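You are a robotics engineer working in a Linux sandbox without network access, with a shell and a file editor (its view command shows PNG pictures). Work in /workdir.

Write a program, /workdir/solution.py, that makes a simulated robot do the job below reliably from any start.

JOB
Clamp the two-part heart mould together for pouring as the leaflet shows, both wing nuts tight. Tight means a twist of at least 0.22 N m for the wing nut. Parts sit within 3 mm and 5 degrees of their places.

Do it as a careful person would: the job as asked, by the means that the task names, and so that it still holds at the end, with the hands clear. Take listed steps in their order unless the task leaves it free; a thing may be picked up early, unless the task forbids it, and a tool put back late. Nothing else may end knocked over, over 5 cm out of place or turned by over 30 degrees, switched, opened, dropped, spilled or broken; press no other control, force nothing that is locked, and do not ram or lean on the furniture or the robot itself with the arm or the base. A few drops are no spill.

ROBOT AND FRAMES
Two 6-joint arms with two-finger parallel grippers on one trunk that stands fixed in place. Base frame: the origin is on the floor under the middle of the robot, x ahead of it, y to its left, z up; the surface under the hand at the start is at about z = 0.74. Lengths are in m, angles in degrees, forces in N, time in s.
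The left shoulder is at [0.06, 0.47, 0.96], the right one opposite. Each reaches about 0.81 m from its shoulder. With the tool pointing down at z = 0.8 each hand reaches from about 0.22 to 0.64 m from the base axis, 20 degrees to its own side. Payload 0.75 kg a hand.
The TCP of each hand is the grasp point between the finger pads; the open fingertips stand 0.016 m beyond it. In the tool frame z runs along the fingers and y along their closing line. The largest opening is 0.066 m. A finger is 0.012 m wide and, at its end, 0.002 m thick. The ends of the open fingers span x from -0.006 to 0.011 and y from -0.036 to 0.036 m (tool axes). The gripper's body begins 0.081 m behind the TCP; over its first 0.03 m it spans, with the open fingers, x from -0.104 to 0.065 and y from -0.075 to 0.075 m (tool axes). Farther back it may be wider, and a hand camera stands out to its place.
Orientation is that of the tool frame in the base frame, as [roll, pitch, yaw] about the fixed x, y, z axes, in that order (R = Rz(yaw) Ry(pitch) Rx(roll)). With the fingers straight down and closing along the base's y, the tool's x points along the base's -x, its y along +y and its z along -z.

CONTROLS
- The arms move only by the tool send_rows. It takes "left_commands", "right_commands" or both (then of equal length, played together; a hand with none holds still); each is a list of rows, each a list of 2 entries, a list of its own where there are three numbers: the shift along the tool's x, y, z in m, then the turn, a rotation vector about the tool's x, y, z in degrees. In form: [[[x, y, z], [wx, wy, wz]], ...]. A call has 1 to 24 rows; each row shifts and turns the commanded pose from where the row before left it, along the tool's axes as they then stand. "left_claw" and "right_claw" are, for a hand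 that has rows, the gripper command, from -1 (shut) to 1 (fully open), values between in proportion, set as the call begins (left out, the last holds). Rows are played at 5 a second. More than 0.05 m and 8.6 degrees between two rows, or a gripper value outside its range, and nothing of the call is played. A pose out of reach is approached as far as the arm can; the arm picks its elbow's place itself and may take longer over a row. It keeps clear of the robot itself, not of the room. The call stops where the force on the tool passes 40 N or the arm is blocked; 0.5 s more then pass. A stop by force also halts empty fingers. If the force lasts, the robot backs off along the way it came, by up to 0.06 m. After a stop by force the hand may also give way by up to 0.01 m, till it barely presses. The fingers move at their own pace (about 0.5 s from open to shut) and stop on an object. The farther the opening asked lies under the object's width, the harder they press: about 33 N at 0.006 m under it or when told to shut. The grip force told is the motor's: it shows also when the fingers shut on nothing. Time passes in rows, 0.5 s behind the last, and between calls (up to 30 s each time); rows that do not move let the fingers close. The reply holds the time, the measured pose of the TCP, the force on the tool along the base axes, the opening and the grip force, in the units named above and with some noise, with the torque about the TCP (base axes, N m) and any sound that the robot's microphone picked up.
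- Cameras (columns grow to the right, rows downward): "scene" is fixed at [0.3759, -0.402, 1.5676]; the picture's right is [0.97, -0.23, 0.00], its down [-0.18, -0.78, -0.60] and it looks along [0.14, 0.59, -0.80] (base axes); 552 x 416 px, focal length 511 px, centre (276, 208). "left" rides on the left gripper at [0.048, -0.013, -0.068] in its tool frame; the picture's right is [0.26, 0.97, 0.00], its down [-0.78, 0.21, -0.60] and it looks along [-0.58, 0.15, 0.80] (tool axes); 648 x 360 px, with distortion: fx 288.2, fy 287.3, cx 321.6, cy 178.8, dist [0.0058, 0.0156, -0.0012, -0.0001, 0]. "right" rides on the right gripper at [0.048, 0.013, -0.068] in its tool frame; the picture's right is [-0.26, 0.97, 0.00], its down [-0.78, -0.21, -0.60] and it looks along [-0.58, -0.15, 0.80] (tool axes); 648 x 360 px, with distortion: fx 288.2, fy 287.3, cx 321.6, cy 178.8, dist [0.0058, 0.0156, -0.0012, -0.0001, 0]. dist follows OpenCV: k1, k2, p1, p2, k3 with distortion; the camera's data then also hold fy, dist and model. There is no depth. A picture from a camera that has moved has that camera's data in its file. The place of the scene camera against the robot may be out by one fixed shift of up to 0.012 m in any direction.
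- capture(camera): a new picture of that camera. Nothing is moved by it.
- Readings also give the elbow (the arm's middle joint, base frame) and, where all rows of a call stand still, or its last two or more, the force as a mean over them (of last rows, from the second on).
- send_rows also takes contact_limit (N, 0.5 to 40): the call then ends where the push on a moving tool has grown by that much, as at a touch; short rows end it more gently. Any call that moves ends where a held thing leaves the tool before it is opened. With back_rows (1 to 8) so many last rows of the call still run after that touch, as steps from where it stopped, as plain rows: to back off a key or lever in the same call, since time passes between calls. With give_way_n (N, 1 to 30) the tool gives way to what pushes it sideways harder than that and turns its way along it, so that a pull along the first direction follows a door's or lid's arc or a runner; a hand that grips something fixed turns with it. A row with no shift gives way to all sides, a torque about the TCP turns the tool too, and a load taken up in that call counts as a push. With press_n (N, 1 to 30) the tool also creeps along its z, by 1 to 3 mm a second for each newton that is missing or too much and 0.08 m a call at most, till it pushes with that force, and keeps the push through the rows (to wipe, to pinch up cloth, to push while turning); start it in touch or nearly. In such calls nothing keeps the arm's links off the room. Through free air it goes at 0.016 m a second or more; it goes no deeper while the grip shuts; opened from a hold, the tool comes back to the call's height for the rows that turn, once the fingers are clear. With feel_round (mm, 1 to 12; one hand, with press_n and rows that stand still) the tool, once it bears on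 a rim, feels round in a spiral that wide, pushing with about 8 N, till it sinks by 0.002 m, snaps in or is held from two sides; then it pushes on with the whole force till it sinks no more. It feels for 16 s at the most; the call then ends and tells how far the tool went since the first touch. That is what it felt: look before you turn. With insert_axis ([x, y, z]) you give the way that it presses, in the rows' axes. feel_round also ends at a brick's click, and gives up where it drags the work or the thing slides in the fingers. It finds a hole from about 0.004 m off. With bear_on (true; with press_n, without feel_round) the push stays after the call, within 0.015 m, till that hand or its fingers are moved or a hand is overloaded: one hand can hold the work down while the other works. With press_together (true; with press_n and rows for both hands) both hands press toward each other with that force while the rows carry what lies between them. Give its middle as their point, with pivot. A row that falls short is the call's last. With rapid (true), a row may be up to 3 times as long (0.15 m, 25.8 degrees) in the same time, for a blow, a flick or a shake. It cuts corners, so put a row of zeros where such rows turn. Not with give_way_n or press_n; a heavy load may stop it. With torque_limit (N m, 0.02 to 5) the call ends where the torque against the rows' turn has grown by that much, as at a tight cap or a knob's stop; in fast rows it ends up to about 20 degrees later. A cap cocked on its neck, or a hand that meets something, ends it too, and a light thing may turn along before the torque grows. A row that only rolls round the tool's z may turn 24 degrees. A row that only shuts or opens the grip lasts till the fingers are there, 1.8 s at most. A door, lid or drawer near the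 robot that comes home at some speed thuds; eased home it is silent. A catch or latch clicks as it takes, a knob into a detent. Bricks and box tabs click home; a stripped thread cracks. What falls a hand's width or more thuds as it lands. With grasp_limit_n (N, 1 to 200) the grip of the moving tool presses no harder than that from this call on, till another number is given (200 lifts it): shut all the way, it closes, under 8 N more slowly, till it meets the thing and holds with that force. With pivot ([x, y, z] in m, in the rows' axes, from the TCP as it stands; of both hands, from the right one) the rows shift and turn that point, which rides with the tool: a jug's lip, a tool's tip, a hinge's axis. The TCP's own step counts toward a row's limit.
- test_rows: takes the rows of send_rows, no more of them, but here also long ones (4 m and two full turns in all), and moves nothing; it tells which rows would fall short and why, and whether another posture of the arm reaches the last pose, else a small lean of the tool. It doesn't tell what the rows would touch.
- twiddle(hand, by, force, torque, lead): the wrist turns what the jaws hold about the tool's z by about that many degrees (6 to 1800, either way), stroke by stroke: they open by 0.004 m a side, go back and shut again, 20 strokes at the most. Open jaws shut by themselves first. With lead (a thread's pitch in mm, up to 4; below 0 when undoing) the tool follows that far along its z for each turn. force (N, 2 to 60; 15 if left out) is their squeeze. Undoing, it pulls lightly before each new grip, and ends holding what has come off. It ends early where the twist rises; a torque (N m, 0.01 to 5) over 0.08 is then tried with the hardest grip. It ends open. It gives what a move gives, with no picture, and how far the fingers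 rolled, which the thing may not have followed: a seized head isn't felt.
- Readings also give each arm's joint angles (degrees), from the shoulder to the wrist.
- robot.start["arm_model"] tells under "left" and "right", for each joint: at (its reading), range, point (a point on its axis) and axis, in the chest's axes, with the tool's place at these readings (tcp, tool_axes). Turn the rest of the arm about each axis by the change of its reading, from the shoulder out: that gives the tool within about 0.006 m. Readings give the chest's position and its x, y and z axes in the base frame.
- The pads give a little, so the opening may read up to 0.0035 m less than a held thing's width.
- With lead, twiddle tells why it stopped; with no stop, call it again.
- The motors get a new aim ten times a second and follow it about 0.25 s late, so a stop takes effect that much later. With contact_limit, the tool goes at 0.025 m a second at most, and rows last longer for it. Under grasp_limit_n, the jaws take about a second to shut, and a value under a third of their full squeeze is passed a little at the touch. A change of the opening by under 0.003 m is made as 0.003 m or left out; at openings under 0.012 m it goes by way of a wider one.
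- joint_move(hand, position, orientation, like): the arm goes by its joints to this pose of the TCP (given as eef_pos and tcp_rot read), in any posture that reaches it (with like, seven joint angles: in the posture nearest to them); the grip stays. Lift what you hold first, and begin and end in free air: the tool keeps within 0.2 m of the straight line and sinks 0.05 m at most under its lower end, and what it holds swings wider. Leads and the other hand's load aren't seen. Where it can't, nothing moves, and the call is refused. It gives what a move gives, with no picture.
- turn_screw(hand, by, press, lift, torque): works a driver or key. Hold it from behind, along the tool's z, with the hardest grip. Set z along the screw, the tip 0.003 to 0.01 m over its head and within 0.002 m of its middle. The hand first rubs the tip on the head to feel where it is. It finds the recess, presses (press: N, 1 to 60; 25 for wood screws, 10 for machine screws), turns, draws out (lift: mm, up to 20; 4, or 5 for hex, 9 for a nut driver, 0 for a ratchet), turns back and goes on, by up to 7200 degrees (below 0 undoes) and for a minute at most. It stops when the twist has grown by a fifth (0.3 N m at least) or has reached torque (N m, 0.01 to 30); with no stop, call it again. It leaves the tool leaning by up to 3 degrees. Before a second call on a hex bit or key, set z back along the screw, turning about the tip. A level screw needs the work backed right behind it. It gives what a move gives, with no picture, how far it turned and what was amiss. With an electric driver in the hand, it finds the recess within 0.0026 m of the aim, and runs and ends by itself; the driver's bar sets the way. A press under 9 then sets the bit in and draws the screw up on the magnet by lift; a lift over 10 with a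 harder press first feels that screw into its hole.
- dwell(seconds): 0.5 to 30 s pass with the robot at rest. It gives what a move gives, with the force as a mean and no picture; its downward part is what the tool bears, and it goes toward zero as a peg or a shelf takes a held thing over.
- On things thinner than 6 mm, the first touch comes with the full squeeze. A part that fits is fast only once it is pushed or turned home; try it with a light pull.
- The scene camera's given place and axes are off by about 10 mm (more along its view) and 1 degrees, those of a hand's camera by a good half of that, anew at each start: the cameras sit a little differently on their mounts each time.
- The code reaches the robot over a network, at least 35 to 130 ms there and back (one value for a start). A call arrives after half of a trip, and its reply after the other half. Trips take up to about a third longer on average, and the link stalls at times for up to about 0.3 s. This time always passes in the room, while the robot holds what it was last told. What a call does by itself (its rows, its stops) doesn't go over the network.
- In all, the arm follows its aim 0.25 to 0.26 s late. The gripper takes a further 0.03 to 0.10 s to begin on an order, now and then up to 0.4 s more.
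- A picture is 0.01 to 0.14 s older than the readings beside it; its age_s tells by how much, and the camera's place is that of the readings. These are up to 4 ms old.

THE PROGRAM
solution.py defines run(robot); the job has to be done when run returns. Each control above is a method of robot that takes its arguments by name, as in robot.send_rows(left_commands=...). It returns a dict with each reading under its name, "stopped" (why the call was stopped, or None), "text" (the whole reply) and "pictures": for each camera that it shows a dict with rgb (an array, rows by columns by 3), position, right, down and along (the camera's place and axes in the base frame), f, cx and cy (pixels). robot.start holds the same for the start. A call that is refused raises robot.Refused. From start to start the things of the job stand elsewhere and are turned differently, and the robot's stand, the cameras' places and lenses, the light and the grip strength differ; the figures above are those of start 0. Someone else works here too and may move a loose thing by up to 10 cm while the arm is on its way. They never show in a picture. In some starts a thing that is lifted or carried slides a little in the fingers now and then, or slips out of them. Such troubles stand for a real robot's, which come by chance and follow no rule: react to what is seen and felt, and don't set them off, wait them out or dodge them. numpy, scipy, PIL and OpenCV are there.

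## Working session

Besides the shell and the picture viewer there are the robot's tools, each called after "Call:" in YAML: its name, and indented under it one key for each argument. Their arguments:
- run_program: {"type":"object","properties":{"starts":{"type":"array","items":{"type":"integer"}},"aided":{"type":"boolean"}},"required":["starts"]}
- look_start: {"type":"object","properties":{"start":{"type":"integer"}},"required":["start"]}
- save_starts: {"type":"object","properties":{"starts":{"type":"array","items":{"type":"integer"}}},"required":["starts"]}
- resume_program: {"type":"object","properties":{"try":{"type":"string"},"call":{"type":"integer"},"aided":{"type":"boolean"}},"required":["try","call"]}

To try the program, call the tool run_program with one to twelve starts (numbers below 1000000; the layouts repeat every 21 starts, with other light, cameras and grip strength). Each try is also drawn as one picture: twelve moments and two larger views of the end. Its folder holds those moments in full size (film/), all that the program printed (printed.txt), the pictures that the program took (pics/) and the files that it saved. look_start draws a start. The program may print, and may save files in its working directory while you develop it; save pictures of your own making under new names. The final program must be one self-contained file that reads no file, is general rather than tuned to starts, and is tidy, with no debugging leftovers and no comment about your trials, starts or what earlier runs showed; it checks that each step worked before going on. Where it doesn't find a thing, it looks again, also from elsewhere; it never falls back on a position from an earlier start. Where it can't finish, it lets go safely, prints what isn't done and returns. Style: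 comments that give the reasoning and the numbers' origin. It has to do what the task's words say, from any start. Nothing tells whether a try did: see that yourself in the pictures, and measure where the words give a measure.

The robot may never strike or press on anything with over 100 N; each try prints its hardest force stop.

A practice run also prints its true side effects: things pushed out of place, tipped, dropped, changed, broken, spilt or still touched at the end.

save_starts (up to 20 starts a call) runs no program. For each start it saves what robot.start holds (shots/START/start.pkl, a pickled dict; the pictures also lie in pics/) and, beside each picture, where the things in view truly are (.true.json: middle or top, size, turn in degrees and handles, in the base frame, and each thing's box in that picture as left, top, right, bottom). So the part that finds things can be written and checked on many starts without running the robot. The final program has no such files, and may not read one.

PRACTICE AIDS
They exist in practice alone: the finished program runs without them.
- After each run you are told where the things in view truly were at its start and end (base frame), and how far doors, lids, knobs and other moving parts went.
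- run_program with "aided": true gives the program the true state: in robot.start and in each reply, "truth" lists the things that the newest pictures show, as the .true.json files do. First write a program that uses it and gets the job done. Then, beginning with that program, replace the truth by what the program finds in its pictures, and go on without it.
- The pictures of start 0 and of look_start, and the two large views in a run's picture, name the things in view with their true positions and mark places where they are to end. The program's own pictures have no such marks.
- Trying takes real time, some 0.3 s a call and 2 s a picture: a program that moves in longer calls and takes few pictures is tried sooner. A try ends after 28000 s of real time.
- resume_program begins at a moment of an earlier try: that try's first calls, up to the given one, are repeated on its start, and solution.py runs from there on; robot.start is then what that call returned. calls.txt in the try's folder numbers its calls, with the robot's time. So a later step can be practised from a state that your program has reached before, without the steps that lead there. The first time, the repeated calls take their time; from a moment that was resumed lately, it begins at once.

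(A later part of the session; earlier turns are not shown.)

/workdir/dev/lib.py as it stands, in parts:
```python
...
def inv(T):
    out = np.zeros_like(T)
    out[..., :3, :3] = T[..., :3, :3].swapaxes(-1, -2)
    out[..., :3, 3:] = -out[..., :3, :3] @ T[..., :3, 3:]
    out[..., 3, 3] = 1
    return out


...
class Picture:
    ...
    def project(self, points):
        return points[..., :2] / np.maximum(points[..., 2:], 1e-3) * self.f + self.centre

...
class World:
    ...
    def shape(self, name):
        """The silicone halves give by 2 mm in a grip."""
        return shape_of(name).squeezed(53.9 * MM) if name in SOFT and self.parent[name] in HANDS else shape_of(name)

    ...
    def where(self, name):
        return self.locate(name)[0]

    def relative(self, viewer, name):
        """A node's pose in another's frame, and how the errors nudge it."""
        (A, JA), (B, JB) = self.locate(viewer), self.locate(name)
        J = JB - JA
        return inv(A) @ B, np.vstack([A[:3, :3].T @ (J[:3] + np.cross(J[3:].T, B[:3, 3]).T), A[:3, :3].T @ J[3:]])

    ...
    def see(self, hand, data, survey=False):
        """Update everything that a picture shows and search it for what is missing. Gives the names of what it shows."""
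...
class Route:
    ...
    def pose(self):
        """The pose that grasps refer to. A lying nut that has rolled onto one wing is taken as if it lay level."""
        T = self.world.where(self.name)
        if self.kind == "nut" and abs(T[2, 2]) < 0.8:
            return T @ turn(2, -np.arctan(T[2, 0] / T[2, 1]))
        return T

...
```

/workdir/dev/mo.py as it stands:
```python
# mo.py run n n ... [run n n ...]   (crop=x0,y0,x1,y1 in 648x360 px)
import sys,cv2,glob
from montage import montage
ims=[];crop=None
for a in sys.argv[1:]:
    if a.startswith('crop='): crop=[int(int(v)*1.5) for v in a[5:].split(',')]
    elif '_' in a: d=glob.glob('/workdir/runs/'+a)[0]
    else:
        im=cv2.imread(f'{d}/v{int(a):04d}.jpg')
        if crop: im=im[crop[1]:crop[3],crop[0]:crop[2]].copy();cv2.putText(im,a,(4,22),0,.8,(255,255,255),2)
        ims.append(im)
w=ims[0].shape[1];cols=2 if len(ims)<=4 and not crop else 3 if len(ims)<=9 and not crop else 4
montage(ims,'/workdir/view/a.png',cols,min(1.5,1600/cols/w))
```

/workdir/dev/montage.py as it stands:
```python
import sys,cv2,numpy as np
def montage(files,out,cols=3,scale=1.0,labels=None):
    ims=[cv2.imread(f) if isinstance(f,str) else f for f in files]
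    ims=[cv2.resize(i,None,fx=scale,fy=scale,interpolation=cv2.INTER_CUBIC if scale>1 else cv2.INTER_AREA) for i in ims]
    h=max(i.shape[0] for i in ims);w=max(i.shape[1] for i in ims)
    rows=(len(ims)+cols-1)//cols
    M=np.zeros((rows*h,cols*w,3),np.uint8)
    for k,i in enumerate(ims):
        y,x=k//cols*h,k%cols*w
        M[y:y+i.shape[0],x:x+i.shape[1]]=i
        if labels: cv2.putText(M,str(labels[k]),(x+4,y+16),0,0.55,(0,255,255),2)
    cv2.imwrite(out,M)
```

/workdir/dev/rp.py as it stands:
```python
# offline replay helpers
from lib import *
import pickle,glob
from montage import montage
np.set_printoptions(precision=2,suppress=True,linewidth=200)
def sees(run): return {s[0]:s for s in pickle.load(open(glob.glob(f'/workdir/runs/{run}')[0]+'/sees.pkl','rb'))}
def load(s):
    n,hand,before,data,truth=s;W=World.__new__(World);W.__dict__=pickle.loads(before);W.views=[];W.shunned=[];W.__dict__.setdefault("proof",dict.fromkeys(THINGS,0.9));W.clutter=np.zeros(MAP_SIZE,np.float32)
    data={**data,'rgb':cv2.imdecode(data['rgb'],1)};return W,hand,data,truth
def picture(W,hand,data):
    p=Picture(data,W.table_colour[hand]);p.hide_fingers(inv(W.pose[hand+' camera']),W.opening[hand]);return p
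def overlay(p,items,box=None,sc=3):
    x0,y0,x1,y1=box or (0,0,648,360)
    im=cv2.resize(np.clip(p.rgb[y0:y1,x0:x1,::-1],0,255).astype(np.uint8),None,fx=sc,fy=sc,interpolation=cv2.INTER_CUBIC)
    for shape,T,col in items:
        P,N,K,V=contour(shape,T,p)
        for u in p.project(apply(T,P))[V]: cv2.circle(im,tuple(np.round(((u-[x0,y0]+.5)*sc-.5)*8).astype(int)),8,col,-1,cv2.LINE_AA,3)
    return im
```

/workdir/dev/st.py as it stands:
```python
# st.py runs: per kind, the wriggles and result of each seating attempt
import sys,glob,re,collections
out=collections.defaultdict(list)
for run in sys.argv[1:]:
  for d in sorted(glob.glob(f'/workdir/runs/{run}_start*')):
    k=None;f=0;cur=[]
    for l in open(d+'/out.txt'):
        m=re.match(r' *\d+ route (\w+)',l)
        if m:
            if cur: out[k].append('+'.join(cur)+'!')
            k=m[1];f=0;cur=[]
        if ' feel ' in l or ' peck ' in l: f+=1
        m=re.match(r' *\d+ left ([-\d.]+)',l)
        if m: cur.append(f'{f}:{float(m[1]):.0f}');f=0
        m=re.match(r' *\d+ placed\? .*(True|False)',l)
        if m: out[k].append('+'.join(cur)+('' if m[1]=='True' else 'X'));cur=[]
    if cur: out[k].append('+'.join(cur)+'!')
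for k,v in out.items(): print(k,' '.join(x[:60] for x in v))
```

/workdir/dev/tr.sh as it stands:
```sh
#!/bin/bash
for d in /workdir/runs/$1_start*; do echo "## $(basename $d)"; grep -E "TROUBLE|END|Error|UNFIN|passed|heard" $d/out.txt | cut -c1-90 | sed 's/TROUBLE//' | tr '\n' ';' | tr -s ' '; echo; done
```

Call:
run_program:
  starts: [126,127,128,129,131,133,136,138,140,142,144,145]
  aided: true

```text
start 126: the program ran to its end; ended at 441 s after 450 calls; force stops 0; side effects: none; picture: runs/037_start126/film.png
truly, at the start (base frame, m): clamp base middle [0.487, 0.135, 0.774], turned -87.0 degrees; pink mould half middle [0.378, 0.087, 0.75], turned 82.0 degrees; core pin middle [0.553, -0.101, 0.765], turned -107.0 degrees; core pin middle [0.541, -0.139, 0.765], turned -107.0 degrees; blue mould half middle [0.559, 0.323, 0.749], turned 8.0 degrees; clamp bar middle [0.589, 0.068, 0.756], turned -93.0 degrees; pouring funnel middle [0.425, -0.075, 0.765], turned 125.0 degrees; wing nut middle [0.352, -0.027, 0.748], turned -154.0 degrees; wing nut middle [0.645, -0.175, 0.748], turned 172.0 degrees; parts block middle [0.54, -0.144, 0.75], turned -107.0 degrees; clamp bar rest middle [0.589, 0.068, 0.746], turned -93.0 degrees; cottage ridge beam middle [0.514, 0.511, 0.746], turned -90.0 degrees
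truly, at the end (base frame, m): clamp base middle [0.487, 0.135, 0.774], turned -87.0 degrees; pink mould half middle [0.487, 0.135, 0.762], turned 93.0 degrees; core pin middle [0.483, 0.105, 0.778], turned 2.0 degrees; core pin middle [0.541, -0.14, 0.765], turned -107.0 degrees; blue mould half middle [0.559, 0.323, 0.749], turned 8.0 degrees; clamp bar middle [0.589, 0.068, 0.756], turned -93.0 degrees; pouring funnel middle [0.425, -0.075, 0.765], turned 125.0 degrees; wing nut middle [0.352, -0.027, 0.748], turned -154.0 degrees; wing nut middle [0.645, -0.175, 0.748], turned 172.0 degrees; parts block middle [0.539, -0.145, 0.75], turned -107.0 degrees; clamp bar rest middle [0.589, 0.068, 0.746], turned -93.0 degrees; cottage ridge beam middle [0.514, 0.511, 0.746], turned -90.0 degrees; cottage roof slab middle [0.514, 0.583, 0.754], turned 90.0 degrees; heart mould leaflet middle [0.817, 0.108, 0.873], turned -85.0 degrees; cottage roof slab middle [0.514, 0.663, 0.754], turned -90.0 degrees

start 127: the program ran to its end; ended at 958 s after 783 calls; force stops 0; side effects: none; picture: runs/037_start127/film.png
truly, at the start (base frame, m): clamp base middle [0.341, 0.02, 0.774], turned 141.0 degrees; pink mould half middle [0.339, 0.224, 0.75], turned 92.0 degrees; core pin middle [0.559, -0.171, 0.765], turned -126.0 degrees; core pin middle [0.536, -0.203, 0.765], turned -126.0 degrees; blue mould half middle [0.567, 0.227, 0.749], turned -99.0 degrees; clamp bar middle [0.618, -0.017, 0.756], turned -66.0 degrees; pouring funnel middle [0.512, -0.371, 0.765], turned 27.0 degrees; wing nut middle [0.522, 0.124, 0.748], turned 12.0 degrees; wing nut middle [0.298, -0.331, 0.748], turned 161.0 degrees; parts block middle [0.533,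 -0.207, 0.75], turned -126.0 degrees; clamp bar rest middle [0.618, -0.017, 0.746], turned -66.0 degrees
truly, at the end (base frame, m): clamp base middle [0.341, 0.02, 0.774], turned 140.0 degrees; pink mould half middle [0.342, 0.02, 0.762], turned -41.0 degrees; blue mould half middle [0.341, 0.02, 0.781], turned 140.0 degrees; clamp bar middle [0.341, 0.021, 0.794], turned 140.0 degrees; pouring funnel middle [0.341, 0.02, 0.805], turned -156.0 degrees; wing nut middle [0.282, 0.071, 0.808], turned -54.0 degrees; wing nut middle [0.401, -0.03, 0.808], turned 65.0 degrees; cottage roof slab middle [0.514, 0.433, 0.754], turned 90.0 degrees; cottage ridge beam middle [0.514, 0.361, 0.746], turned -90.0 degrees; cottage roof slab middle [0.514, 0.513, 0.754], turned -90.0 degrees; cottage base middle [0.519, 0.648, 0.752], turned -90.0 degrees; parts block middle [0.534, -0.207, 0.75], turned -126.0 degrees

start 128: the program ran to its end; ended at 1152 s after 945 calls; force stops 0; side effects: none; picture: runs/037_start128/film.png
truly, at the start (base frame, m): clamp base middle [0.436, -0.011, 0.774], turned 83.0 degrees; pink mould half middle [0.456, 0.248, 0.75], turned 79.0 degrees; core pin middle [0.579, -0.12, 0.765], turned -91.0 degrees; core pin middle [0.578, -0.16, 0.765], turned -91.0 degrees; blue mould half middle [0.608, 0.273, 0.749], turned 77.0 degrees; clamp bar middle [0.577, 0.028, 0.756], turned -116.0 degrees; pouring funnel middle [0.441, -0.223, 0.765], turned 131.0 degrees; wing nut middle [0.503, -0.336, 0.748], turned 156.0 degrees; wing nut middle [0.284, -0.036, 0.748], turned -170.0 degrees; clamp bar rest middle [0.577, 0.028, 0.746], turned -116.0 degrees; cottage ridge beam middle [0.514, 0.41, 0.746], turned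 -90.0 degrees; parts block middle [0.578, -0.165, 0.75], turned -91.0 degrees; cottage roof slab middle [0.514, 0.483, 0.754], turned 90.0 degrees; cottage roof heart middle [0.649, 0.422, 0.764], turned -90.0 degrees
truly, at the end (base frame, m): clamp base middle [0.436, -0.01, 0.774], turned 83.0 degrees; pink mould half middle [0.436, -0.01, 0.762], turned -97.0 degrees; blue mould half middle [0.436, -0.01, 0.781], turned 83.0 degrees; clamp bar middle [0.436, -0.009, 0.794], turned -97.0 degrees; pouring funnel middle [0.436, -0.01, 0.805], turned 8.0 degrees; wing nut middle [0.426, -0.088, 0.808], turned 52.0 degrees; wing nut middle [0.446, 0.067, 0.808], turned -55.0 degrees; cottage ridge beam middle [0.514, 0.41, 0.746], turned -90.0 degrees; cottage roof slab middle [0.514, 0.483, 0.754], turned 90.0 degrees; cottage roof slab middle [0.514, 0.562, 0.754], turned -90.0 degrees

start 129: the program ran to its end; ended at 1013 s after 863 calls; force stops 0; side effects: none; picture: runs/037_start129/film.png
truly, at the start (base frame, m): clamp base middle [0.517, -0.01, 0.774], turned -98.0 degrees; pink mould half middle [0.461, 0.203, 0.75], turned -45.0 degrees; core pin middle [0.528, -0.202, 0.765], turned -100.0 degrees; core pin middle [0.521, -0.242, 0.765], turned -100.0 degrees; blue mould half middle [0.631, 0.205, 0.749], turned -57.0 degrees; clamp bar middle [0.639, -0.15, 0.756], turned -99.0 degrees; pouring funnel middle [0.409, -0.296, 0.765], turned -106.0 degrees; wing nut middle [0.347, -0.038, 0.748], turned -55.0 degrees; wing nut middle [0.349, -0.163, 0.748], turned 63.0 degrees; parts block middle [0.52, -0.247, 0.75], turned -100.0 degrees; cottage ridge beam middle [0.514, 0.311, 0.746], turned -90.0 degrees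; cottage roof slab middle [0.514, 0.383, 0.754], turned 90.0 degrees; clamp bar rest middle [0.639, -0.15, 0.746], turned -99.0 degrees
truly, at the end (base frame, m): clamp base middle [0.52, -0.011, 0.774], turned -100.0 degrees; pink mould half middle [0.52, -0.01, 0.762], turned -100.0 degrees; blue mould half middle [0.52, -0.01, 0.781], turned 80.0 degrees; clamp bar middle [0.52, -0.01, 0.794], turned -100.0 degrees; pouring funnel middle [0.52, -0.01, 0.805], turned 152.0 degrees; wing nut middle [0.506, -0.088, 0.808], turned 160.0 degrees; wing nut middle [0.534, 0.066, 0.808], turned -54.0 degrees; cottage roof slab middle [0.514, 0.463, 0.754], turned -90.0 degrees; cottage roof slab middle [0.514, 0.383, 0.754], turned 90.0 degrees; cottage ridge beam middle [0.514, 0.311, 0.746], turned -90.0 degrees; cottage base middle [0.519, 0.598, 0.752], turned -90.0 degrees; parts block middle [0.52, -0.247, 0.75], turned -99.0 degrees

start 131: the program ran to its end; ended at 986 s after 814 calls; force stops 0; side effects: none; picture: runs/037_start131/film.png
truly, at the start (base frame, m): clamp base middle [0.404, 0.005, 0.774], turned 32.0 degrees; pink mould half middle [0.317, 0.217, 0.75], turned 80.0 degrees; core pin middle [0.562, -0.143, 0.765], turned -102.0 degrees; core pin middle [0.554, -0.183, 0.765], turned -102.0 degrees; blue mould half middle [0.446, 0.295, 0.749], turned 67.0 degrees; clamp bar middle [0.594, 0.045, 0.756], turned -93.0 degrees; pouring funnel middle [0.289, -0.246, 0.765], turned 37.0 degrees; wing nut middle [0.635, -0.105, 0.748], turned 95.0 degrees; wing nut middle [0.57, -0.324, 0.748], turned 21.0 degrees; clamp bar rest middle [0.594, 0.045, 0.746], turned -93.0 degrees; parts block middle [0.553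, -0.188, 0.75], turned -102.0 degrees
truly, at the end (base frame, m): clamp base middle [0.404, 0.005, 0.774], turned 31.0 degrees; pink mould half middle [0.404, 0.005, 0.762], turned -149.0 degrees; blue mould half middle [0.403, 0.006, 0.781], turned -149.0 degrees; clamp bar middle [0.404, 0.006, 0.794], turned -149.0 degrees; pouring funnel middle [0.403, 0.006, 0.805], turned -113.0 degrees; wing nut middle [0.337, -0.035, 0.808], turned -149.0 degrees; wing nut middle [0.471, 0.045, 0.808], turned -90.0 degrees; cottage ridge beam middle [0.514, 0.41, 0.746], turned -90.0 degrees; cottage roof slab middle [0.514, 0.483, 0.754], turned 90.0 degrees

start 133: the program ran to its end; ended at 736 s after 665 calls; force stops 0; side effects: none; picture: runs/037_start133/film.png
truly, at the start (base frame, m): clamp base middle [0.418, -0.045, 0.774], turned -172.0 degrees; pink mould half middle [0.37, 0.135, 0.75], turned -149.0 degrees; core pin middle [0.579, -0.237, 0.765], turned -90.0 degrees; core pin middle [0.579, -0.277, 0.765], turned -90.0 degrees; blue mould half middle [0.595, 0.164, 0.749], turned 116.0 degrees; clamp bar middle [0.623, -0.094, 0.756], turned -124.0 degrees; pouring funnel middle [0.43, -0.352, 0.765], turned 59.0 degrees; wing nut middle [0.657, -0.341, 0.748], turned 27.0 degrees; wing nut middle [0.443, -0.162, 0.748], turned -89.0 degrees; parts block middle [0.579, -0.282, 0.75], turned -90.0 degrees; cottage ridge beam middle [0.514, 0.311, 0.746], turned -90.0 degrees; clamp bar rest middle [0.623, -0.094, 0.746], turned -124.0 degrees
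truly, at the end (base frame, m): clamp base middle [0.418, -0.045, 0.774], turned -172.0 degrees; pink mould half middle [0.418, -0.045, 0.762], turned 8.0 degrees; blue mould half middle [0.418, -0.043, 0.781], turned -172.0 degrees; clamp bar middle [0.419, -0.044, 0.794], turned -172.0 degrees; pouring funnel middle [0.43, -0.352, 0.765], turned 59.0 degrees; wing nut middle [0.589, -0.528, 0.75], turned 123.0 degrees; cottage roof slab middle [0.514, 0.463, 0.754], turned -90.0 degrees; cottage roof slab middle [0.514, 0.383, 0.754], turned 90.0 degrees; cottage ridge beam middle [0.514, 0.311, 0.746], turned -90.0 degrees; cottage base middle [0.519, 0.598, 0.752], turned -90.0 degrees; parts block middle [0.58, -0.282, 0.75], turned -90.0 degrees
UNFINISHED can't find nut 2

start 136: the program ran to its end; ended at 877 s after 711 calls; force stops 0; side effects: none; picture: runs/037_start136/film.png
truly, at the start (base frame, m): clamp base middle [0.335, 0.02, 0.774], turned 94.0 degrees; pink mould half middle [0.392, 0.24, 0.75], turned 77.0 degrees; core pin middle [0.563, -0.148, 0.765], turned -86.0 degrees; core pin middle [0.566, -0.188, 0.765], turned -86.0 degrees; blue mould half middle [0.561, 0.213, 0.749], turned -141.0 degrees; clamp bar middle [0.541, 0.026, 0.756], turned -116.0 degrees; pouring funnel middle [0.665, -0.174, 0.765], turned -120.0 degrees; wing nut middle [0.463, -0.233, 0.748], turned 49.0 degrees; wing nut middle [0.376, -0.15, 0.748], turned 73.0 degrees; clamp bar rest middle [0.541, 0.026, 0.746], turned -116.0 degrees; parts block middle [0.566, -0.193, 0.75], turned -86.0 degrees; cottage ridge beam middle [0.514, 0.41, 0.746], turned -90.0 degrees
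truly, at the end (base frame, m): clamp base middle [0.334, 0.021, 0.774], turned 93.0 degrees; pink mould half middle [0.334, 0.021, 0.762], turned 93.0 degrees; blue mould half middle [0.335, 0.021, 0.781], turned 92.0 degrees; clamp bar middle [0.334, 0.021, 0.794], turned -87.0 degrees; pouring funnel middle [0.335, 0.021, 0.805], turned -103.0 degrees; wing nut middle [0.33, 0.099, 0.808], turned 22.0 degrees; wing nut middle [0.337, -0.057, 0.808], turned 125.0 degrees; cottage ridge beam middle [0.514, 0.41, 0.746], turned -90.0 degrees; cottage roof slab middle [0.514, 0.483, 0.754], turned 90.0 degrees

start 138: the program ran to its end; ended at 1127 s after 924 calls; force stops 0; side effects: none; picture: runs/037_start138/film.png
truly, at the start (base frame, m): clamp base middle [0.444, 0.002, 0.774], turned -10.0 degrees; pink mould half middle [0.416, 0.188, 0.75], turned 6.0 degrees; core pin middle [0.528, -0.299, 0.765], turned -89.0 degrees; core pin middle [0.529, -0.339, 0.765], turned -89.0 degrees; blue mould half middle [0.582, 0.202, 0.749], turned 55.0 degrees; clamp bar middle [0.623, -0.04, 0.756], turned -89.0 degrees; pouring funnel middle [0.423, -0.135, 0.765], turned -25.0 degrees; wing nut middle [0.281, -0.255, 0.748], turned -139.0 degrees; wing nut middle [0.558, -0.146, 0.748], turned 2.0 degrees; parts block middle [0.529, -0.344, 0.75], turned -89.0 degrees; cottage ridge beam middle [0.514, 0.311, 0.746], turned -90.0 degrees; cottage roof slab middle [0.514, 0.383, 0.754], turned 90.0 degrees; clamp bar rest middle [0.623, -0.04, 0.746], turned -89.0 degrees
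truly, at the end (base frame, m): clamp base middle [0.446, 0.002, 0.774], turned -11.0 degrees; pink mould half middle [0.446, 0.002, 0.762], turned -11.0 degrees; blue mould half middle [0.446, 0.003, 0.781], turned -11.0 degrees; clamp bar middle [0.446, 0.002, 0.794], turned 169.0 degrees; pouring funnel middle [0.446, 0.003, 0.805], turned -135.0 degrees; wing nut middle [0.522, -0.012, 0.808], turned -65.0 degrees; wing nut middle [0.369, 0.017, 0.808], turned 66.0 degrees; cottage roof slab middle [0.514, 0.463, 0.754], turned -90.0 degrees; cottage roof slab middle [0.514, 0.383, 0.754], turned 90.0 degrees; parts block middle [0.527, -0.344, 0.75], turned -90.0 degrees; cottage ridge beam middle [0.514, 0.311, 0.746], turned -90.0 degrees; cottage base middle [0.519, 0.598, 0.752], turned -90.0 degrees

start 140: the program ran to its end; ended at 897 s after 745 calls; force stops 0; side effects: none; picture: runs/037_start140/film.png
truly, at the start (base frame, m): clamp base middle [0.429, 0.015, 0.774], turned 142.0 degrees; pink mould half middle [0.439, 0.229, 0.75], turned 42.0 degrees; core pin middle [0.633, -0.18, 0.765], turned -95.0 degrees; core pin middle [0.629, -0.22, 0.765], turned -95.0 degrees; blue mould half middle [0.598, 0.239, 0.749], turned 85.0 degrees; clamp bar middle [0.618, 0.021, 0.756], turned -69.0 degrees; pouring funnel middle [0.452, -0.275, 0.765], turned 13.0 degrees; wing nut middle [0.526, -0.221, 0.748], turned 55.0 degrees; wing nut middle [0.408, -0.173, 0.748], turned 25.0 degrees; parts block middle [0.629, -0.225, 0.75], turned -95.0 degrees
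truly, at the end (base frame, m): clamp base middle [0.431, 0.016, 0.774], turned 141.0 degrees; pink mould half middle [0.431, 0.015, 0.762], turned -40.0 degrees; blue mould half middle [0.432, 0.015, 0.781], turned 140.0 degrees; clamp bar middle [0.431, 0.016, 0.794], turned -40.0 degrees; pouring funnel middle [0.432, 0.015, 0.805], turned -178.0 degrees; wing nut middle [0.371, 0.065, 0.808], turned -100.0 degrees; wing nut middle [0.491, -0.034, 0.808], turned 81.0 degrees; cottage roof slab middle [0.514, 0.433, 0.754], turned 90.0 degrees; cottage ridge beam middle [0.514, 0.361, 0.746], turned -90.0 degrees; cottage roof slab middle [0.514, 0.513, 0.754], turned -90.0 degrees

start 142: the program ran to its end; ended at 1129 s after 1008 calls; force stops 0; side effects: none; picture: runs/037_start142/film.png
truly, at the start (base frame, m): clamp base middle [0.431, -0.054, 0.774], turned 174.0 degrees; pink mould half middle [0.325, 0.266, 0.75], turned -2.0 degrees; core pin middle [0.532, -0.174, 0.765], turned -89.0 degrees; core pin middle [0.533, -0.214, 0.765], turned -89.0 degrees; blue mould half middle [0.558, 0.266, 0.749], turned -139.0 degrees; clamp bar middle [0.624, 0.011, 0.756], turned -79.0 degrees; pouring funnel middle [0.56, -0.353, 0.765], turned 66.0 degrees; wing nut middle [0.627, -0.181, 0.748], turned 127.0 degrees; wing nut middle [0.727, -0.239, 0.748], turned -56.0 degrees; cottage ridge beam middle [0.514, 0.361, 0.746], turned -90.0 degrees; clamp bar rest middle [0.624, 0.011, 0.746], turned -79.0 degrees; parts block middle [0.533, -0.219, 0.75], turned -89.0 degrees; cottage roof slab middle [0.514, 0.433, 0.754], turned 90.0 degrees; cottage roof heart middle [0.649, 0.373, 0.764], turned -90.0 degrees; heart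 mould leaflet middle [0.811, 0.058, 0.873], turned -93.0 degrees; cottage roof slab middle [0.514, 0.513, 0.754], turned -90.0 degrees
truly, at the end (base frame, m): clamp base middle [0.432, -0.054, 0.774], turned 174.0 degrees; pink mould half middle [0.432, -0.054, 0.762], turned 174.0 degrees; blue mould half middle [0.432, -0.053, 0.781], turned 174.0 degrees; clamp bar middle [0.432, -0.054, 0.794], turned 175.0 degrees; cottage roof slab middle [0.514, 0.433, 0.754], turned 90.0 degrees; cottage ridge beam middle [0.514, 0.361, 0.746], turned -90.0 degrees; cottage roof slab middle [0.514, 0.513, 0.754], turned -90.0 degrees; cottage base middle [0.519, 0.648, 0.752], turned -90.0 degrees; parts block middle [0.533, -0.219, 0.75], turned -90.0 degrees

start 144: the program ran to its end; ended at 1084 s after 887 calls; force stops 0; side effects: none; picture: runs/037_start144/film.png
truly, at the start (base frame, m): clamp base middle [0.371, 0.219, 0.774], turned -163.0 degrees; pink mould half middle [0.416, 0.407, 0.75], turned -137.0 degrees; core pin middle [0.592, -0.046, 0.765], turned -82.0 degrees; core pin middle [0.597, -0.085, 0.765], turned -82.0 degrees; blue mould half middle [0.658, 0.381, 0.749], turned 11.0 degrees; clamp bar middle [0.541, 0.187, 0.756], turned -86.0 degrees; pouring funnel middle [0.462, -0.154, 0.765], turned 116.0 degrees; wing nut middle [0.367, -0.062, 0.748], turned -170.0 degrees; wing nut middle [0.478, 0.112, 0.748], turned 98.0 degrees; parts block middle [0.598, -0.09, 0.75], turned -82.0 degrees; clamp bar rest middle [0.541, 0.187, 0.746], turned -86.0 degrees; cottage ridge beam middle [0.514, 0.51, 0.746], turned -90.0 degrees; cottage roof slab middle [0.514, 0.583, 0.754], turned 90.0 degrees; cottage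 roof heart middle [0.649, 0.522, 0.764], turned -90.0 degrees; cottage roof slab middle [0.514, 0.662, 0.754], turned -90.0 degrees; cottage chimney middle [0.649, 0.597, 0.756], turned -90.0 degrees
truly, at the end (base frame, m): clamp base middle [0.371, 0.22, 0.774], turned -164.0 degrees; pink mould half middle [0.371, 0.219, 0.762], turned -164.0 degrees; blue mould half middle [0.371, 0.22, 0.781], turned -164.0 degrees; clamp bar middle [0.371, 0.22, 0.794], turned 16.0 degrees; pouring funnel middle [0.371, 0.219, 0.805], turned -77.0 degrees; wing nut middle [0.296, 0.198, 0.808], turned 136.0 degrees; wing nut middle [0.446, 0.242, 0.808], turned -132.0 degrees; cottage ridge beam middle [0.514, 0.51, 0.746], turned -90.0 degrees; cottage roof slab middle [0.514, 0.583, 0.754], turned 90.0 degrees

start 145: the program ran to its end; ended at 1058 s after 977 calls; force stops 0; side effects: none; picture: runs/037_start145/film.png
truly, at the start (base frame, m): clamp base middle [0.363, -0.12, 0.774], turned 32.0 degrees; pink mould half middle [0.316, 0.07, 0.75], turned 165.0 degrees; core pin middle [0.616, -0.215, 0.765], turned -90.0 degrees; core pin middle [0.617, -0.255, 0.765], turned -90.0 degrees; blue mould half middle [0.492, 0.172, 0.749], turned 163.0 degrees; clamp bar middle [0.626, -0.009, 0.756], turned -97.0 degrees; pouring funnel middle [0.322, -0.256, 0.765], turned 6.0 degrees; wing nut middle [0.45, -0.365, 0.748], turned 49.0 degrees; wing nut middle [0.526, -0.276, 0.748], turned 176.0 degrees; parts block middle [0.617, -0.26, 0.75], turned -90.0 degrees; clamp bar rest middle [0.626, -0.009, 0.746], turned -97.0 degrees; cottage ridge beam middle [0.514, 0.31, 0.746], turned -90.0 degrees
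truly, at the end (base frame, m): clamp base middle [0.363, -0.122, 0.774], turned 30.0 degrees; pink mould half middle [0.364, -0.121, 0.762], turned -149.0 degrees; blue mould half middle [0.364, -0.121, 0.781], turned 31.0 degrees; clamp bar middle [0.363, -0.121, 0.794], turned 30.0 degrees; wing nut middle [0.296, -0.161, 0.808], turned -49.0 degrees; cottage roof slab middle [0.514, 0.383, 0.754], turned 90.0 degrees; cottage ridge beam middle [0.514, 0.31, 0.746], turned -90.0 degrees
```

```bash
cd /workdir/dev; ./tr.sh 037 | cut -c1-520; python3 st.py 037; grep -c shoved ../runs/037*/out.txt | tr '\n' ' '
```

```text
## 037_start126
 236 pin 1 does not go in; 313 pin 1 is out of reach; 333 pin 1 does not show; 339 pin 1 is not where it was; 354 pin 1 does not show; 364 pin 1 is not where it was; 402 pin 1 does not show; 413 pin 1 is out of reach; 450 pin 1 does not show; 450 END t=441.4 real=669;
## 037_start127
 160 blue does not show; 490 nut 2 slipped out; 783 END t=958.4 real=1935;
## 037_start128
 555 nut 2 does not show; 570 nut 2 is not where it was; 629 missed nut 2; 945 END t=1151.5 real=2431;
## 037_start129
 307 bar slipped out; 603 nut 2 is not where it was; 860 END t=1012.5 real=2311;
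## 037_start131
 348 nut 1 slipped out; 368 nut 1 does not show; 812 END t=985.6 real=2142;
## 037_start133
 530 TEXT ['heard: thud']; 662 UNFINISHED can't find nut 2; 663 END t=736.0 real=1316;
## 037_start136
 711 END t=877.4 real=1969;
## 037_start138
 29 pink does not show; 481 missed nut 1; 494 nut 1 is not where it was; 574 nut 1 is not on its stud; 710 nut 2 is not on its stud; 923 END t=1126.7 real=2603;
## 037_start140
 211 joint_move was refused: it found no way there; nothing moved; 213 joint_move was refused: it found no way there; nothing moved; 461 nut 2 does not show; 738 END t=897.3 real=2027;
## 037_start142
 232 pin 2 does not go in; 305 pin 2 does not go in; 605 nut 1 has shifted in the fingers; 636 nut 1 slipped out;1008 END t=1128.5 real=2449;
## 037_start144
 467 nut 2 does not show; 537 stopped (left hand): the held thing left the tool; the commanded pose is now ; 542 nut 2 has shifted in the fingers; 560 nut 2 does not show; 575 nut 2 is not where it was; 887 END t=1084.3 real=2397;
## 037_start145
 175 pin 1 does not go in; 297 blue does not show; 303 blue is not where it was; 484 blue does not go in; 742 nut 2 slipped out; 974 END t=1057.6 real=2246;
pink 14:4+14:4+0:2 0:1 14:4+14:6+14:5+0:2 0:1 1:2 0:1 0:2 0:2 0:3 3:3 0:1 0:1
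pin 2:11+2:11+2:10+2:10+2:8+2:8+2:7+0:-1X 0:-1 0:0 0:-0 0:-1 1:-0 0:0 0:-0 1:-0 0:0 2:13+1:-1 0:0 0:-0 0:-0 0:-1 0:-0 0:-0 0:-0 2:9+2:15+2:9+2:8+2:9+2:8+2:7+2:6! 0:-1 0:-0 0:-1 2:8+2:6+2:6+2:6+2:5+2:5+2:5+2:5 0:-0
blue 0:0 0:1 0:1 0:2 14:11+0:0 0:1 14:5+14:12+14:11+1:1X 6:1 0:1 0:0 0:1 3:3+14:4+14:9+14:6+0:1
bar 6:1 6:2X 6:0 6:0 6:0 6:0 6:0 6:1 6:0 6:-0X 6:-0 6:0 6:-0
nut 0:2 0:1 0:2 3:1 11:2 0:2! 0:-0 0:0 0:2 0:2 0:1 0:1 0:2 0:2 0:1 0:-0 0:2 0:2 0:1 0:2 0:2 0:1
funnel 3:-0 5:10+3:1 3:0 3:0 5:9+5:10+3:-0 3:-0 5:10+5:9+3:-1 3:-0 5:8+5:9+3:-0 3:-1
../runs/037_start126/out.txt:0 ../runs/037_start127/out.txt:0 ../runs/037_start128/out.txt:0 ../runs/037_start129/out.txt:2 ../runs/037_start131/out.txt:0 ../runs/037_start133/out.txt:0 ../runs/037_start136/out.txt:1 ../runs/037_start138/out.txt:0 ../runs/037_start140/out.txt:1 ../runs/037_start142/out.txt:2 ../runs/037_start144/out.txt:0 ../runs/037_start145/out.txt:0 
```

```bash
cd /workdir/runs; awk '/set the first pin/{f=1} f && $1<=345' 037_start126/out.txt | grep -v -E "travel" | cut -c1-200 | sed -n '1,200p' | grep -v -E "^ *[0-9]+ +(advance|align|feel)" 
```

```text
 116 ===== set the first pin t=100.4 real=178
 116 route pin 1 right 8.6 False [ 1. -0. 40.] 20.0
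 121   see r pin 1:0.84/56[ 3.6 -1.  -0.   0.   0.2]
 124   see r pin 1:0.93/70[ 3.5 -1.1 -0.   0.   0.3]
 132 width 0.0048
 137   see r pin 1^:0.96/48[ 3.5 -1.4 -0.4  0.   1.3]
 137 destination [0.38 0.04 0.74] False
 140   see r pin 1^:0.97/49[ 2.9 -1.9  0.3  0.  -0.8]
 150   see r pink:0.65/105[ 4.  -0.8 -0.2  0.1  0.1] pin 1:0.93/87[ 3.9 -1.9 -0.   0.   0. ]
 150 route pin 1 left 0.4 False [ 4.  0. 39.] 5.0
 155   see l pink:0.60/72[ 4.2 -0.9 -0.2  0.1  0.1] pin 1:0.90/72[ 4.  -1.8 -0.   0.   0. ]
 158   see l pin 1:0.91/91[ 4.  -1.8  0.   0.   0.1]
 165 width 0.0048
 170   see l pink!:0.00/8 pin 1^:0.97/29[ 3.6 -0.4  0.3  0.   0.5]
 170 destination [0.49 0.1  0.76] True
 173   see l pink!:0.43/156 pin 1^:0.85/28[ 2.3 -0.5 -0.7  0.  -1.4]
 175   see l pink!:0.42/156 pin 1^:0.85/28[ 2.4 -0.5 -0.4  0.  -1.3]
 186   see l pink:0.47/144[ 4.1 -0.7 -0.3  0.1  0.2] pin 1^:0.55/29[ 2.6 -0.7 -0.7  0.   0.2]
 186 left 11.2 proud 10.7
 191   see l pink!:0.44/147 pin 1^:0.72/29[ 2.7 -1.1 -0.4  0.   0.3]
 205   upset pin 1
 205   see l pink:0.48/132[ 4.1 -0.7 -0.3  0.1  0.2] pin 1^:0.59/35[ 2.5 -1.2 -1.   0.   1. ]
 205 left 11.1 proud 10.4
 210   see l pink:0.46/150[ 4.1 -0.7 -0.3  0.1  0.2] pin 1^:0.78/31[ 2.6 -1.1 -1.2  0.  -0.8]
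 219   see l pink:0.47/145[ 4.  -0.7 -0.3  0.1  0.2] pin 1!^:0.43/21
 219 left 10.4 proud 10.0
 224   see l pink!:0.43/150 pin 1^:0.74/32[ 2.8 -0.9 -1.5  0.  -1.6]
 234   see l pink!:0.40/141 pin 1!^:0.46/20
 234 left 9.6 proud 9.4
 236 TROUBLE pin 1 does not go in
 238 destination [0.49 0.1  0.76] True
 241   upset pin 1
 241   see l pink!:0.41/174 pin 1^:0.85/32[ 2.3 -1.  -2.3  0.   1.5]
 244   see l pink:0.67/147[ 4.  -0.9 -0.1  0.1  0.3] pin 1^:0.74/29[ 2.6 -0.9 -3.   0.  -1.8]
 255   see l pink:0.61/141[ 4.  -1.  -0.   0.1  0.4] pin 1!^:0.42/15
 255 left 8.4 proud 8.0
 260   see l pink:0.66/147[ 4.  -1.   0.1  0.1  0.4] pin 1^:0.71/30[ 2.9 -0.7 -3.1  0.  -0.8]
 272   upset pin 1
 272   see l pink:0.67/141[ 4.  -1.   0.1  0.1  0.4] pin 1^:0.66/32[ 5.2 -1.1 -3.1  0.   4.6]
 272 left 7.7 proud 8.1
 277   upset pin 1
 277   see l pink:0.49/146[ 4.  -1.   0.1  0.1  0.4] pin 1^:0.56/55[ 3.4 -1.  -4.   0.   8.2]
 287   upset pin 1
 287   see l pink:0.84/125[ 4.  -1.   0.1  0.1  0.5] pin 1^:0.74/38[ 5.9 -1.7 -4.2  0.  -4.4]
 287 left 7.1 proud 5.9
 292   upset pin 1
 292   see l pink:0.86/137[ 4.  -1.   0.2  0.1  0.4] pin 1^:0.50/81[  8.3  -1.5 -11.8   0.   -3.3]
 302   see l pink:0.95/129[ 4.  -1.   0.2  0.1  0.4] pin 1^:0.47/50[ 10.3  -2.7 -10.9   0.  -20.2]
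 302 left -0.9 proud -1.9
 308   see l pink:0.80/197[ 4.  -1.   0.3  0.1  0.4] pin 1!:0.30/53
 313   upset pin 1
 313   see l pink:0.67/189[ 4.3 -1.   0.3  0.   0.3] pin 1:0.51/37[  9.1   0.5 -14.7   0.  -23.4]
 313 placed? pin 1 False [ 2.29  0.59 -8.83 -0.41  0.72 -0.02]
 313 route pin 1 left inf False [ 3.  0. 40.] 0.0
 313 TROUBLE pin 1 is out of reach
 319   see l pink:0.81/220[ 4.3 -1.   0.3 -0.   0.3]
 322   found blue 0.94 [0.56 0.32 0.74]
 322   see l base:0.92/70 pink:0.77/64[ 4.3 -1.   0.3 -0.   0.2] bar:0.88/73 blue:0.94/220
 327   see r base:0.87/154 pink:0.85/214[ 4.4 -1.1  0.2  0.   0.2] blue:0.92/166 bar:0.79/95 block!:0.00/26 funnel:0.88/31
 330   found pin 1 0.61 [ 0.49 -0.22  0.76]
 330   see r base:0.84/52 pink!:0.38/33 bar:0.82/97 block:0.99/138 funnel:0.78/123 pin 2:0.89/20 nut 1:0.97/36 nut 2!:0.93/13 pin 1:0.73/31[-33.6 -80.5  -0.4   0.   88.4]
 330 route pin 1 right 14.4 True [14. -0. 28.] 90.0
 333   see r pin 1!:0.00/45
 333 TROUBLE pin 1 does not show
 339   see r pin 1!:0.19/32
 339 TROUBLE pin 1 is not where it was
```

```bash
cd /workdir/dev; export OMP_NUM_THREADS=1; python3 mo.py crop=220,20,460,260 037_start126 158 170 173 175 186 191 205 287 302 308 313 319
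```

```text
(no output)
```

View /workdir/view/a.png

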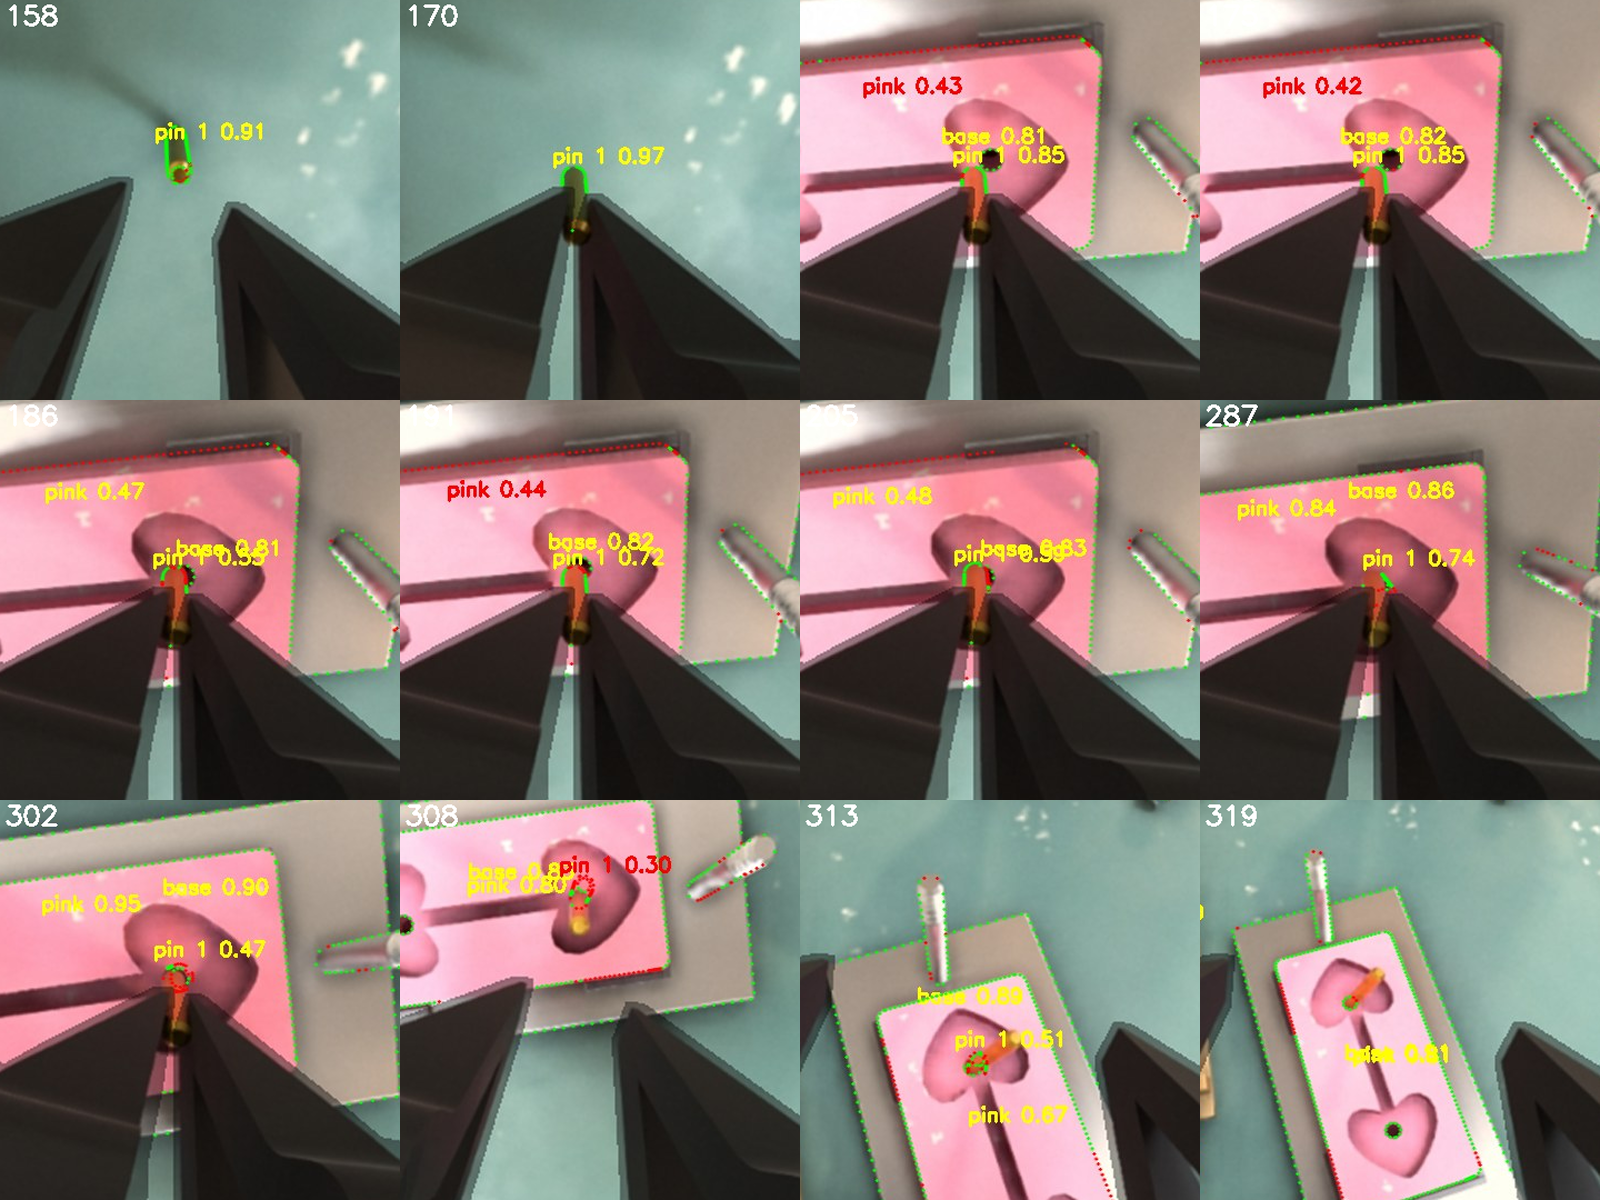

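```bash
cd /workdir/runs; awk '$1>=170 && $1<=206' 037_start126/out.txt | grep -E "advance|align|feel" | cut -c1-200; cd ../dev; export OMP_NUM_THREADS=1; cat > t1.py <<'E'
from rp import *
S=sees('037_start126');ims=[]
for n in (170,173,175,186,191,205):
    W,h,d,t=load(S[n]);W.see(h,d);p=W.picture;cam=h+' camera'
    T=W.relative(cam,'pin 1')[0];u=p.project(T[:3,3]).astype(int)
    ims.append(overlay(p,[(W.shape('pin 1'),T,(0,0,255)),(W.shape('pink'),W.relative(cam,'pink')[0],(0,255,0))],(u[0]-30,u[1]-20,u[0]+30,u[1]+50),8))
    print(n,'in hand',W.pose['pin 1'][:3,3]*1e3,W.pose['pin 1'][:3,2]*57,'on pink',(inv(W.where('pink'))@W.where('pin 1'))[:3,3]*1e3, 'cam',W.pose[cam][:3,3]*1e3)
montage(ims,'/workdir/view/a.png',3,1)
E
python3 t1.py
```

```text
 173   advance []
 177   advance [(-1.0, -0.6, 2.8), (1.2, -1.3, 0.4)]
 179   align [1.8, 1.9, 0.3]
 181   advance [(0.6, -0.2, 14.9), (1.0, -0.6, 14.7)]
 182   feel [-0.41  0.37] [ 0.76 -0.22 11.19] 1.8
 183   feel [ 0.07 -0.77] [-0.06  0.   11.18] 2.0
 189   advance [(1.0, -0.1, 0.3)]
 193   advance [(2.9, -1.6, 4.8), (1.4, -0.5, 0.2)]
 199   align [1.5, 1.2, 1.4, 1.1, 0.9, 0.7]
 200   advance [(1.5, -0.2, 14.6)]
 201   feel [-0.41  0.37] [ 1.63 -0.32 11.05] 2.3
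 202   feel [ 0.07 -0.77] [ 1.38 -0.34 11.05] 3.1
170 in hand [ 1.96  0.15 39.18] [  3.67  -0.27 -56.88] on pink [-82.54 120.52  28.48] cam [ 56.5  -14.03 -77.93]
173 in hand [ 1.94  0.13 39.04] [  3.84  -0.22 -56.87] on pink [-26.26   0.5   24.68] cam [ 56.51 -13.98 -77.96]
175 in hand [ 1.91  0.12 39.03] [  3.88  -0.2  -56.87] on pink [-26.3    0.43  25.01] cam [ 56.52 -13.95 -77.96]
186 in hand [ 1.98  0.1  39.01] [  3.8   -0.17 -56.87] on pink [-28.96   0.14  13.73] cam [ 56.53 -13.94 -77.96]
191 in hand [ 2.02  0.12 39.03] [  3.85  -0.19 -56.87] on pink [-29.47  -1.    23.  ] cam [ 56.53 -13.92 -77.97]
205 in hand [ 3.    0.34 39.45] [  2.6   -0.48 -56.94] on pink [-29.81  -1.04  13.4 ] cam [ 56.53 -13.92 -77.97]
```

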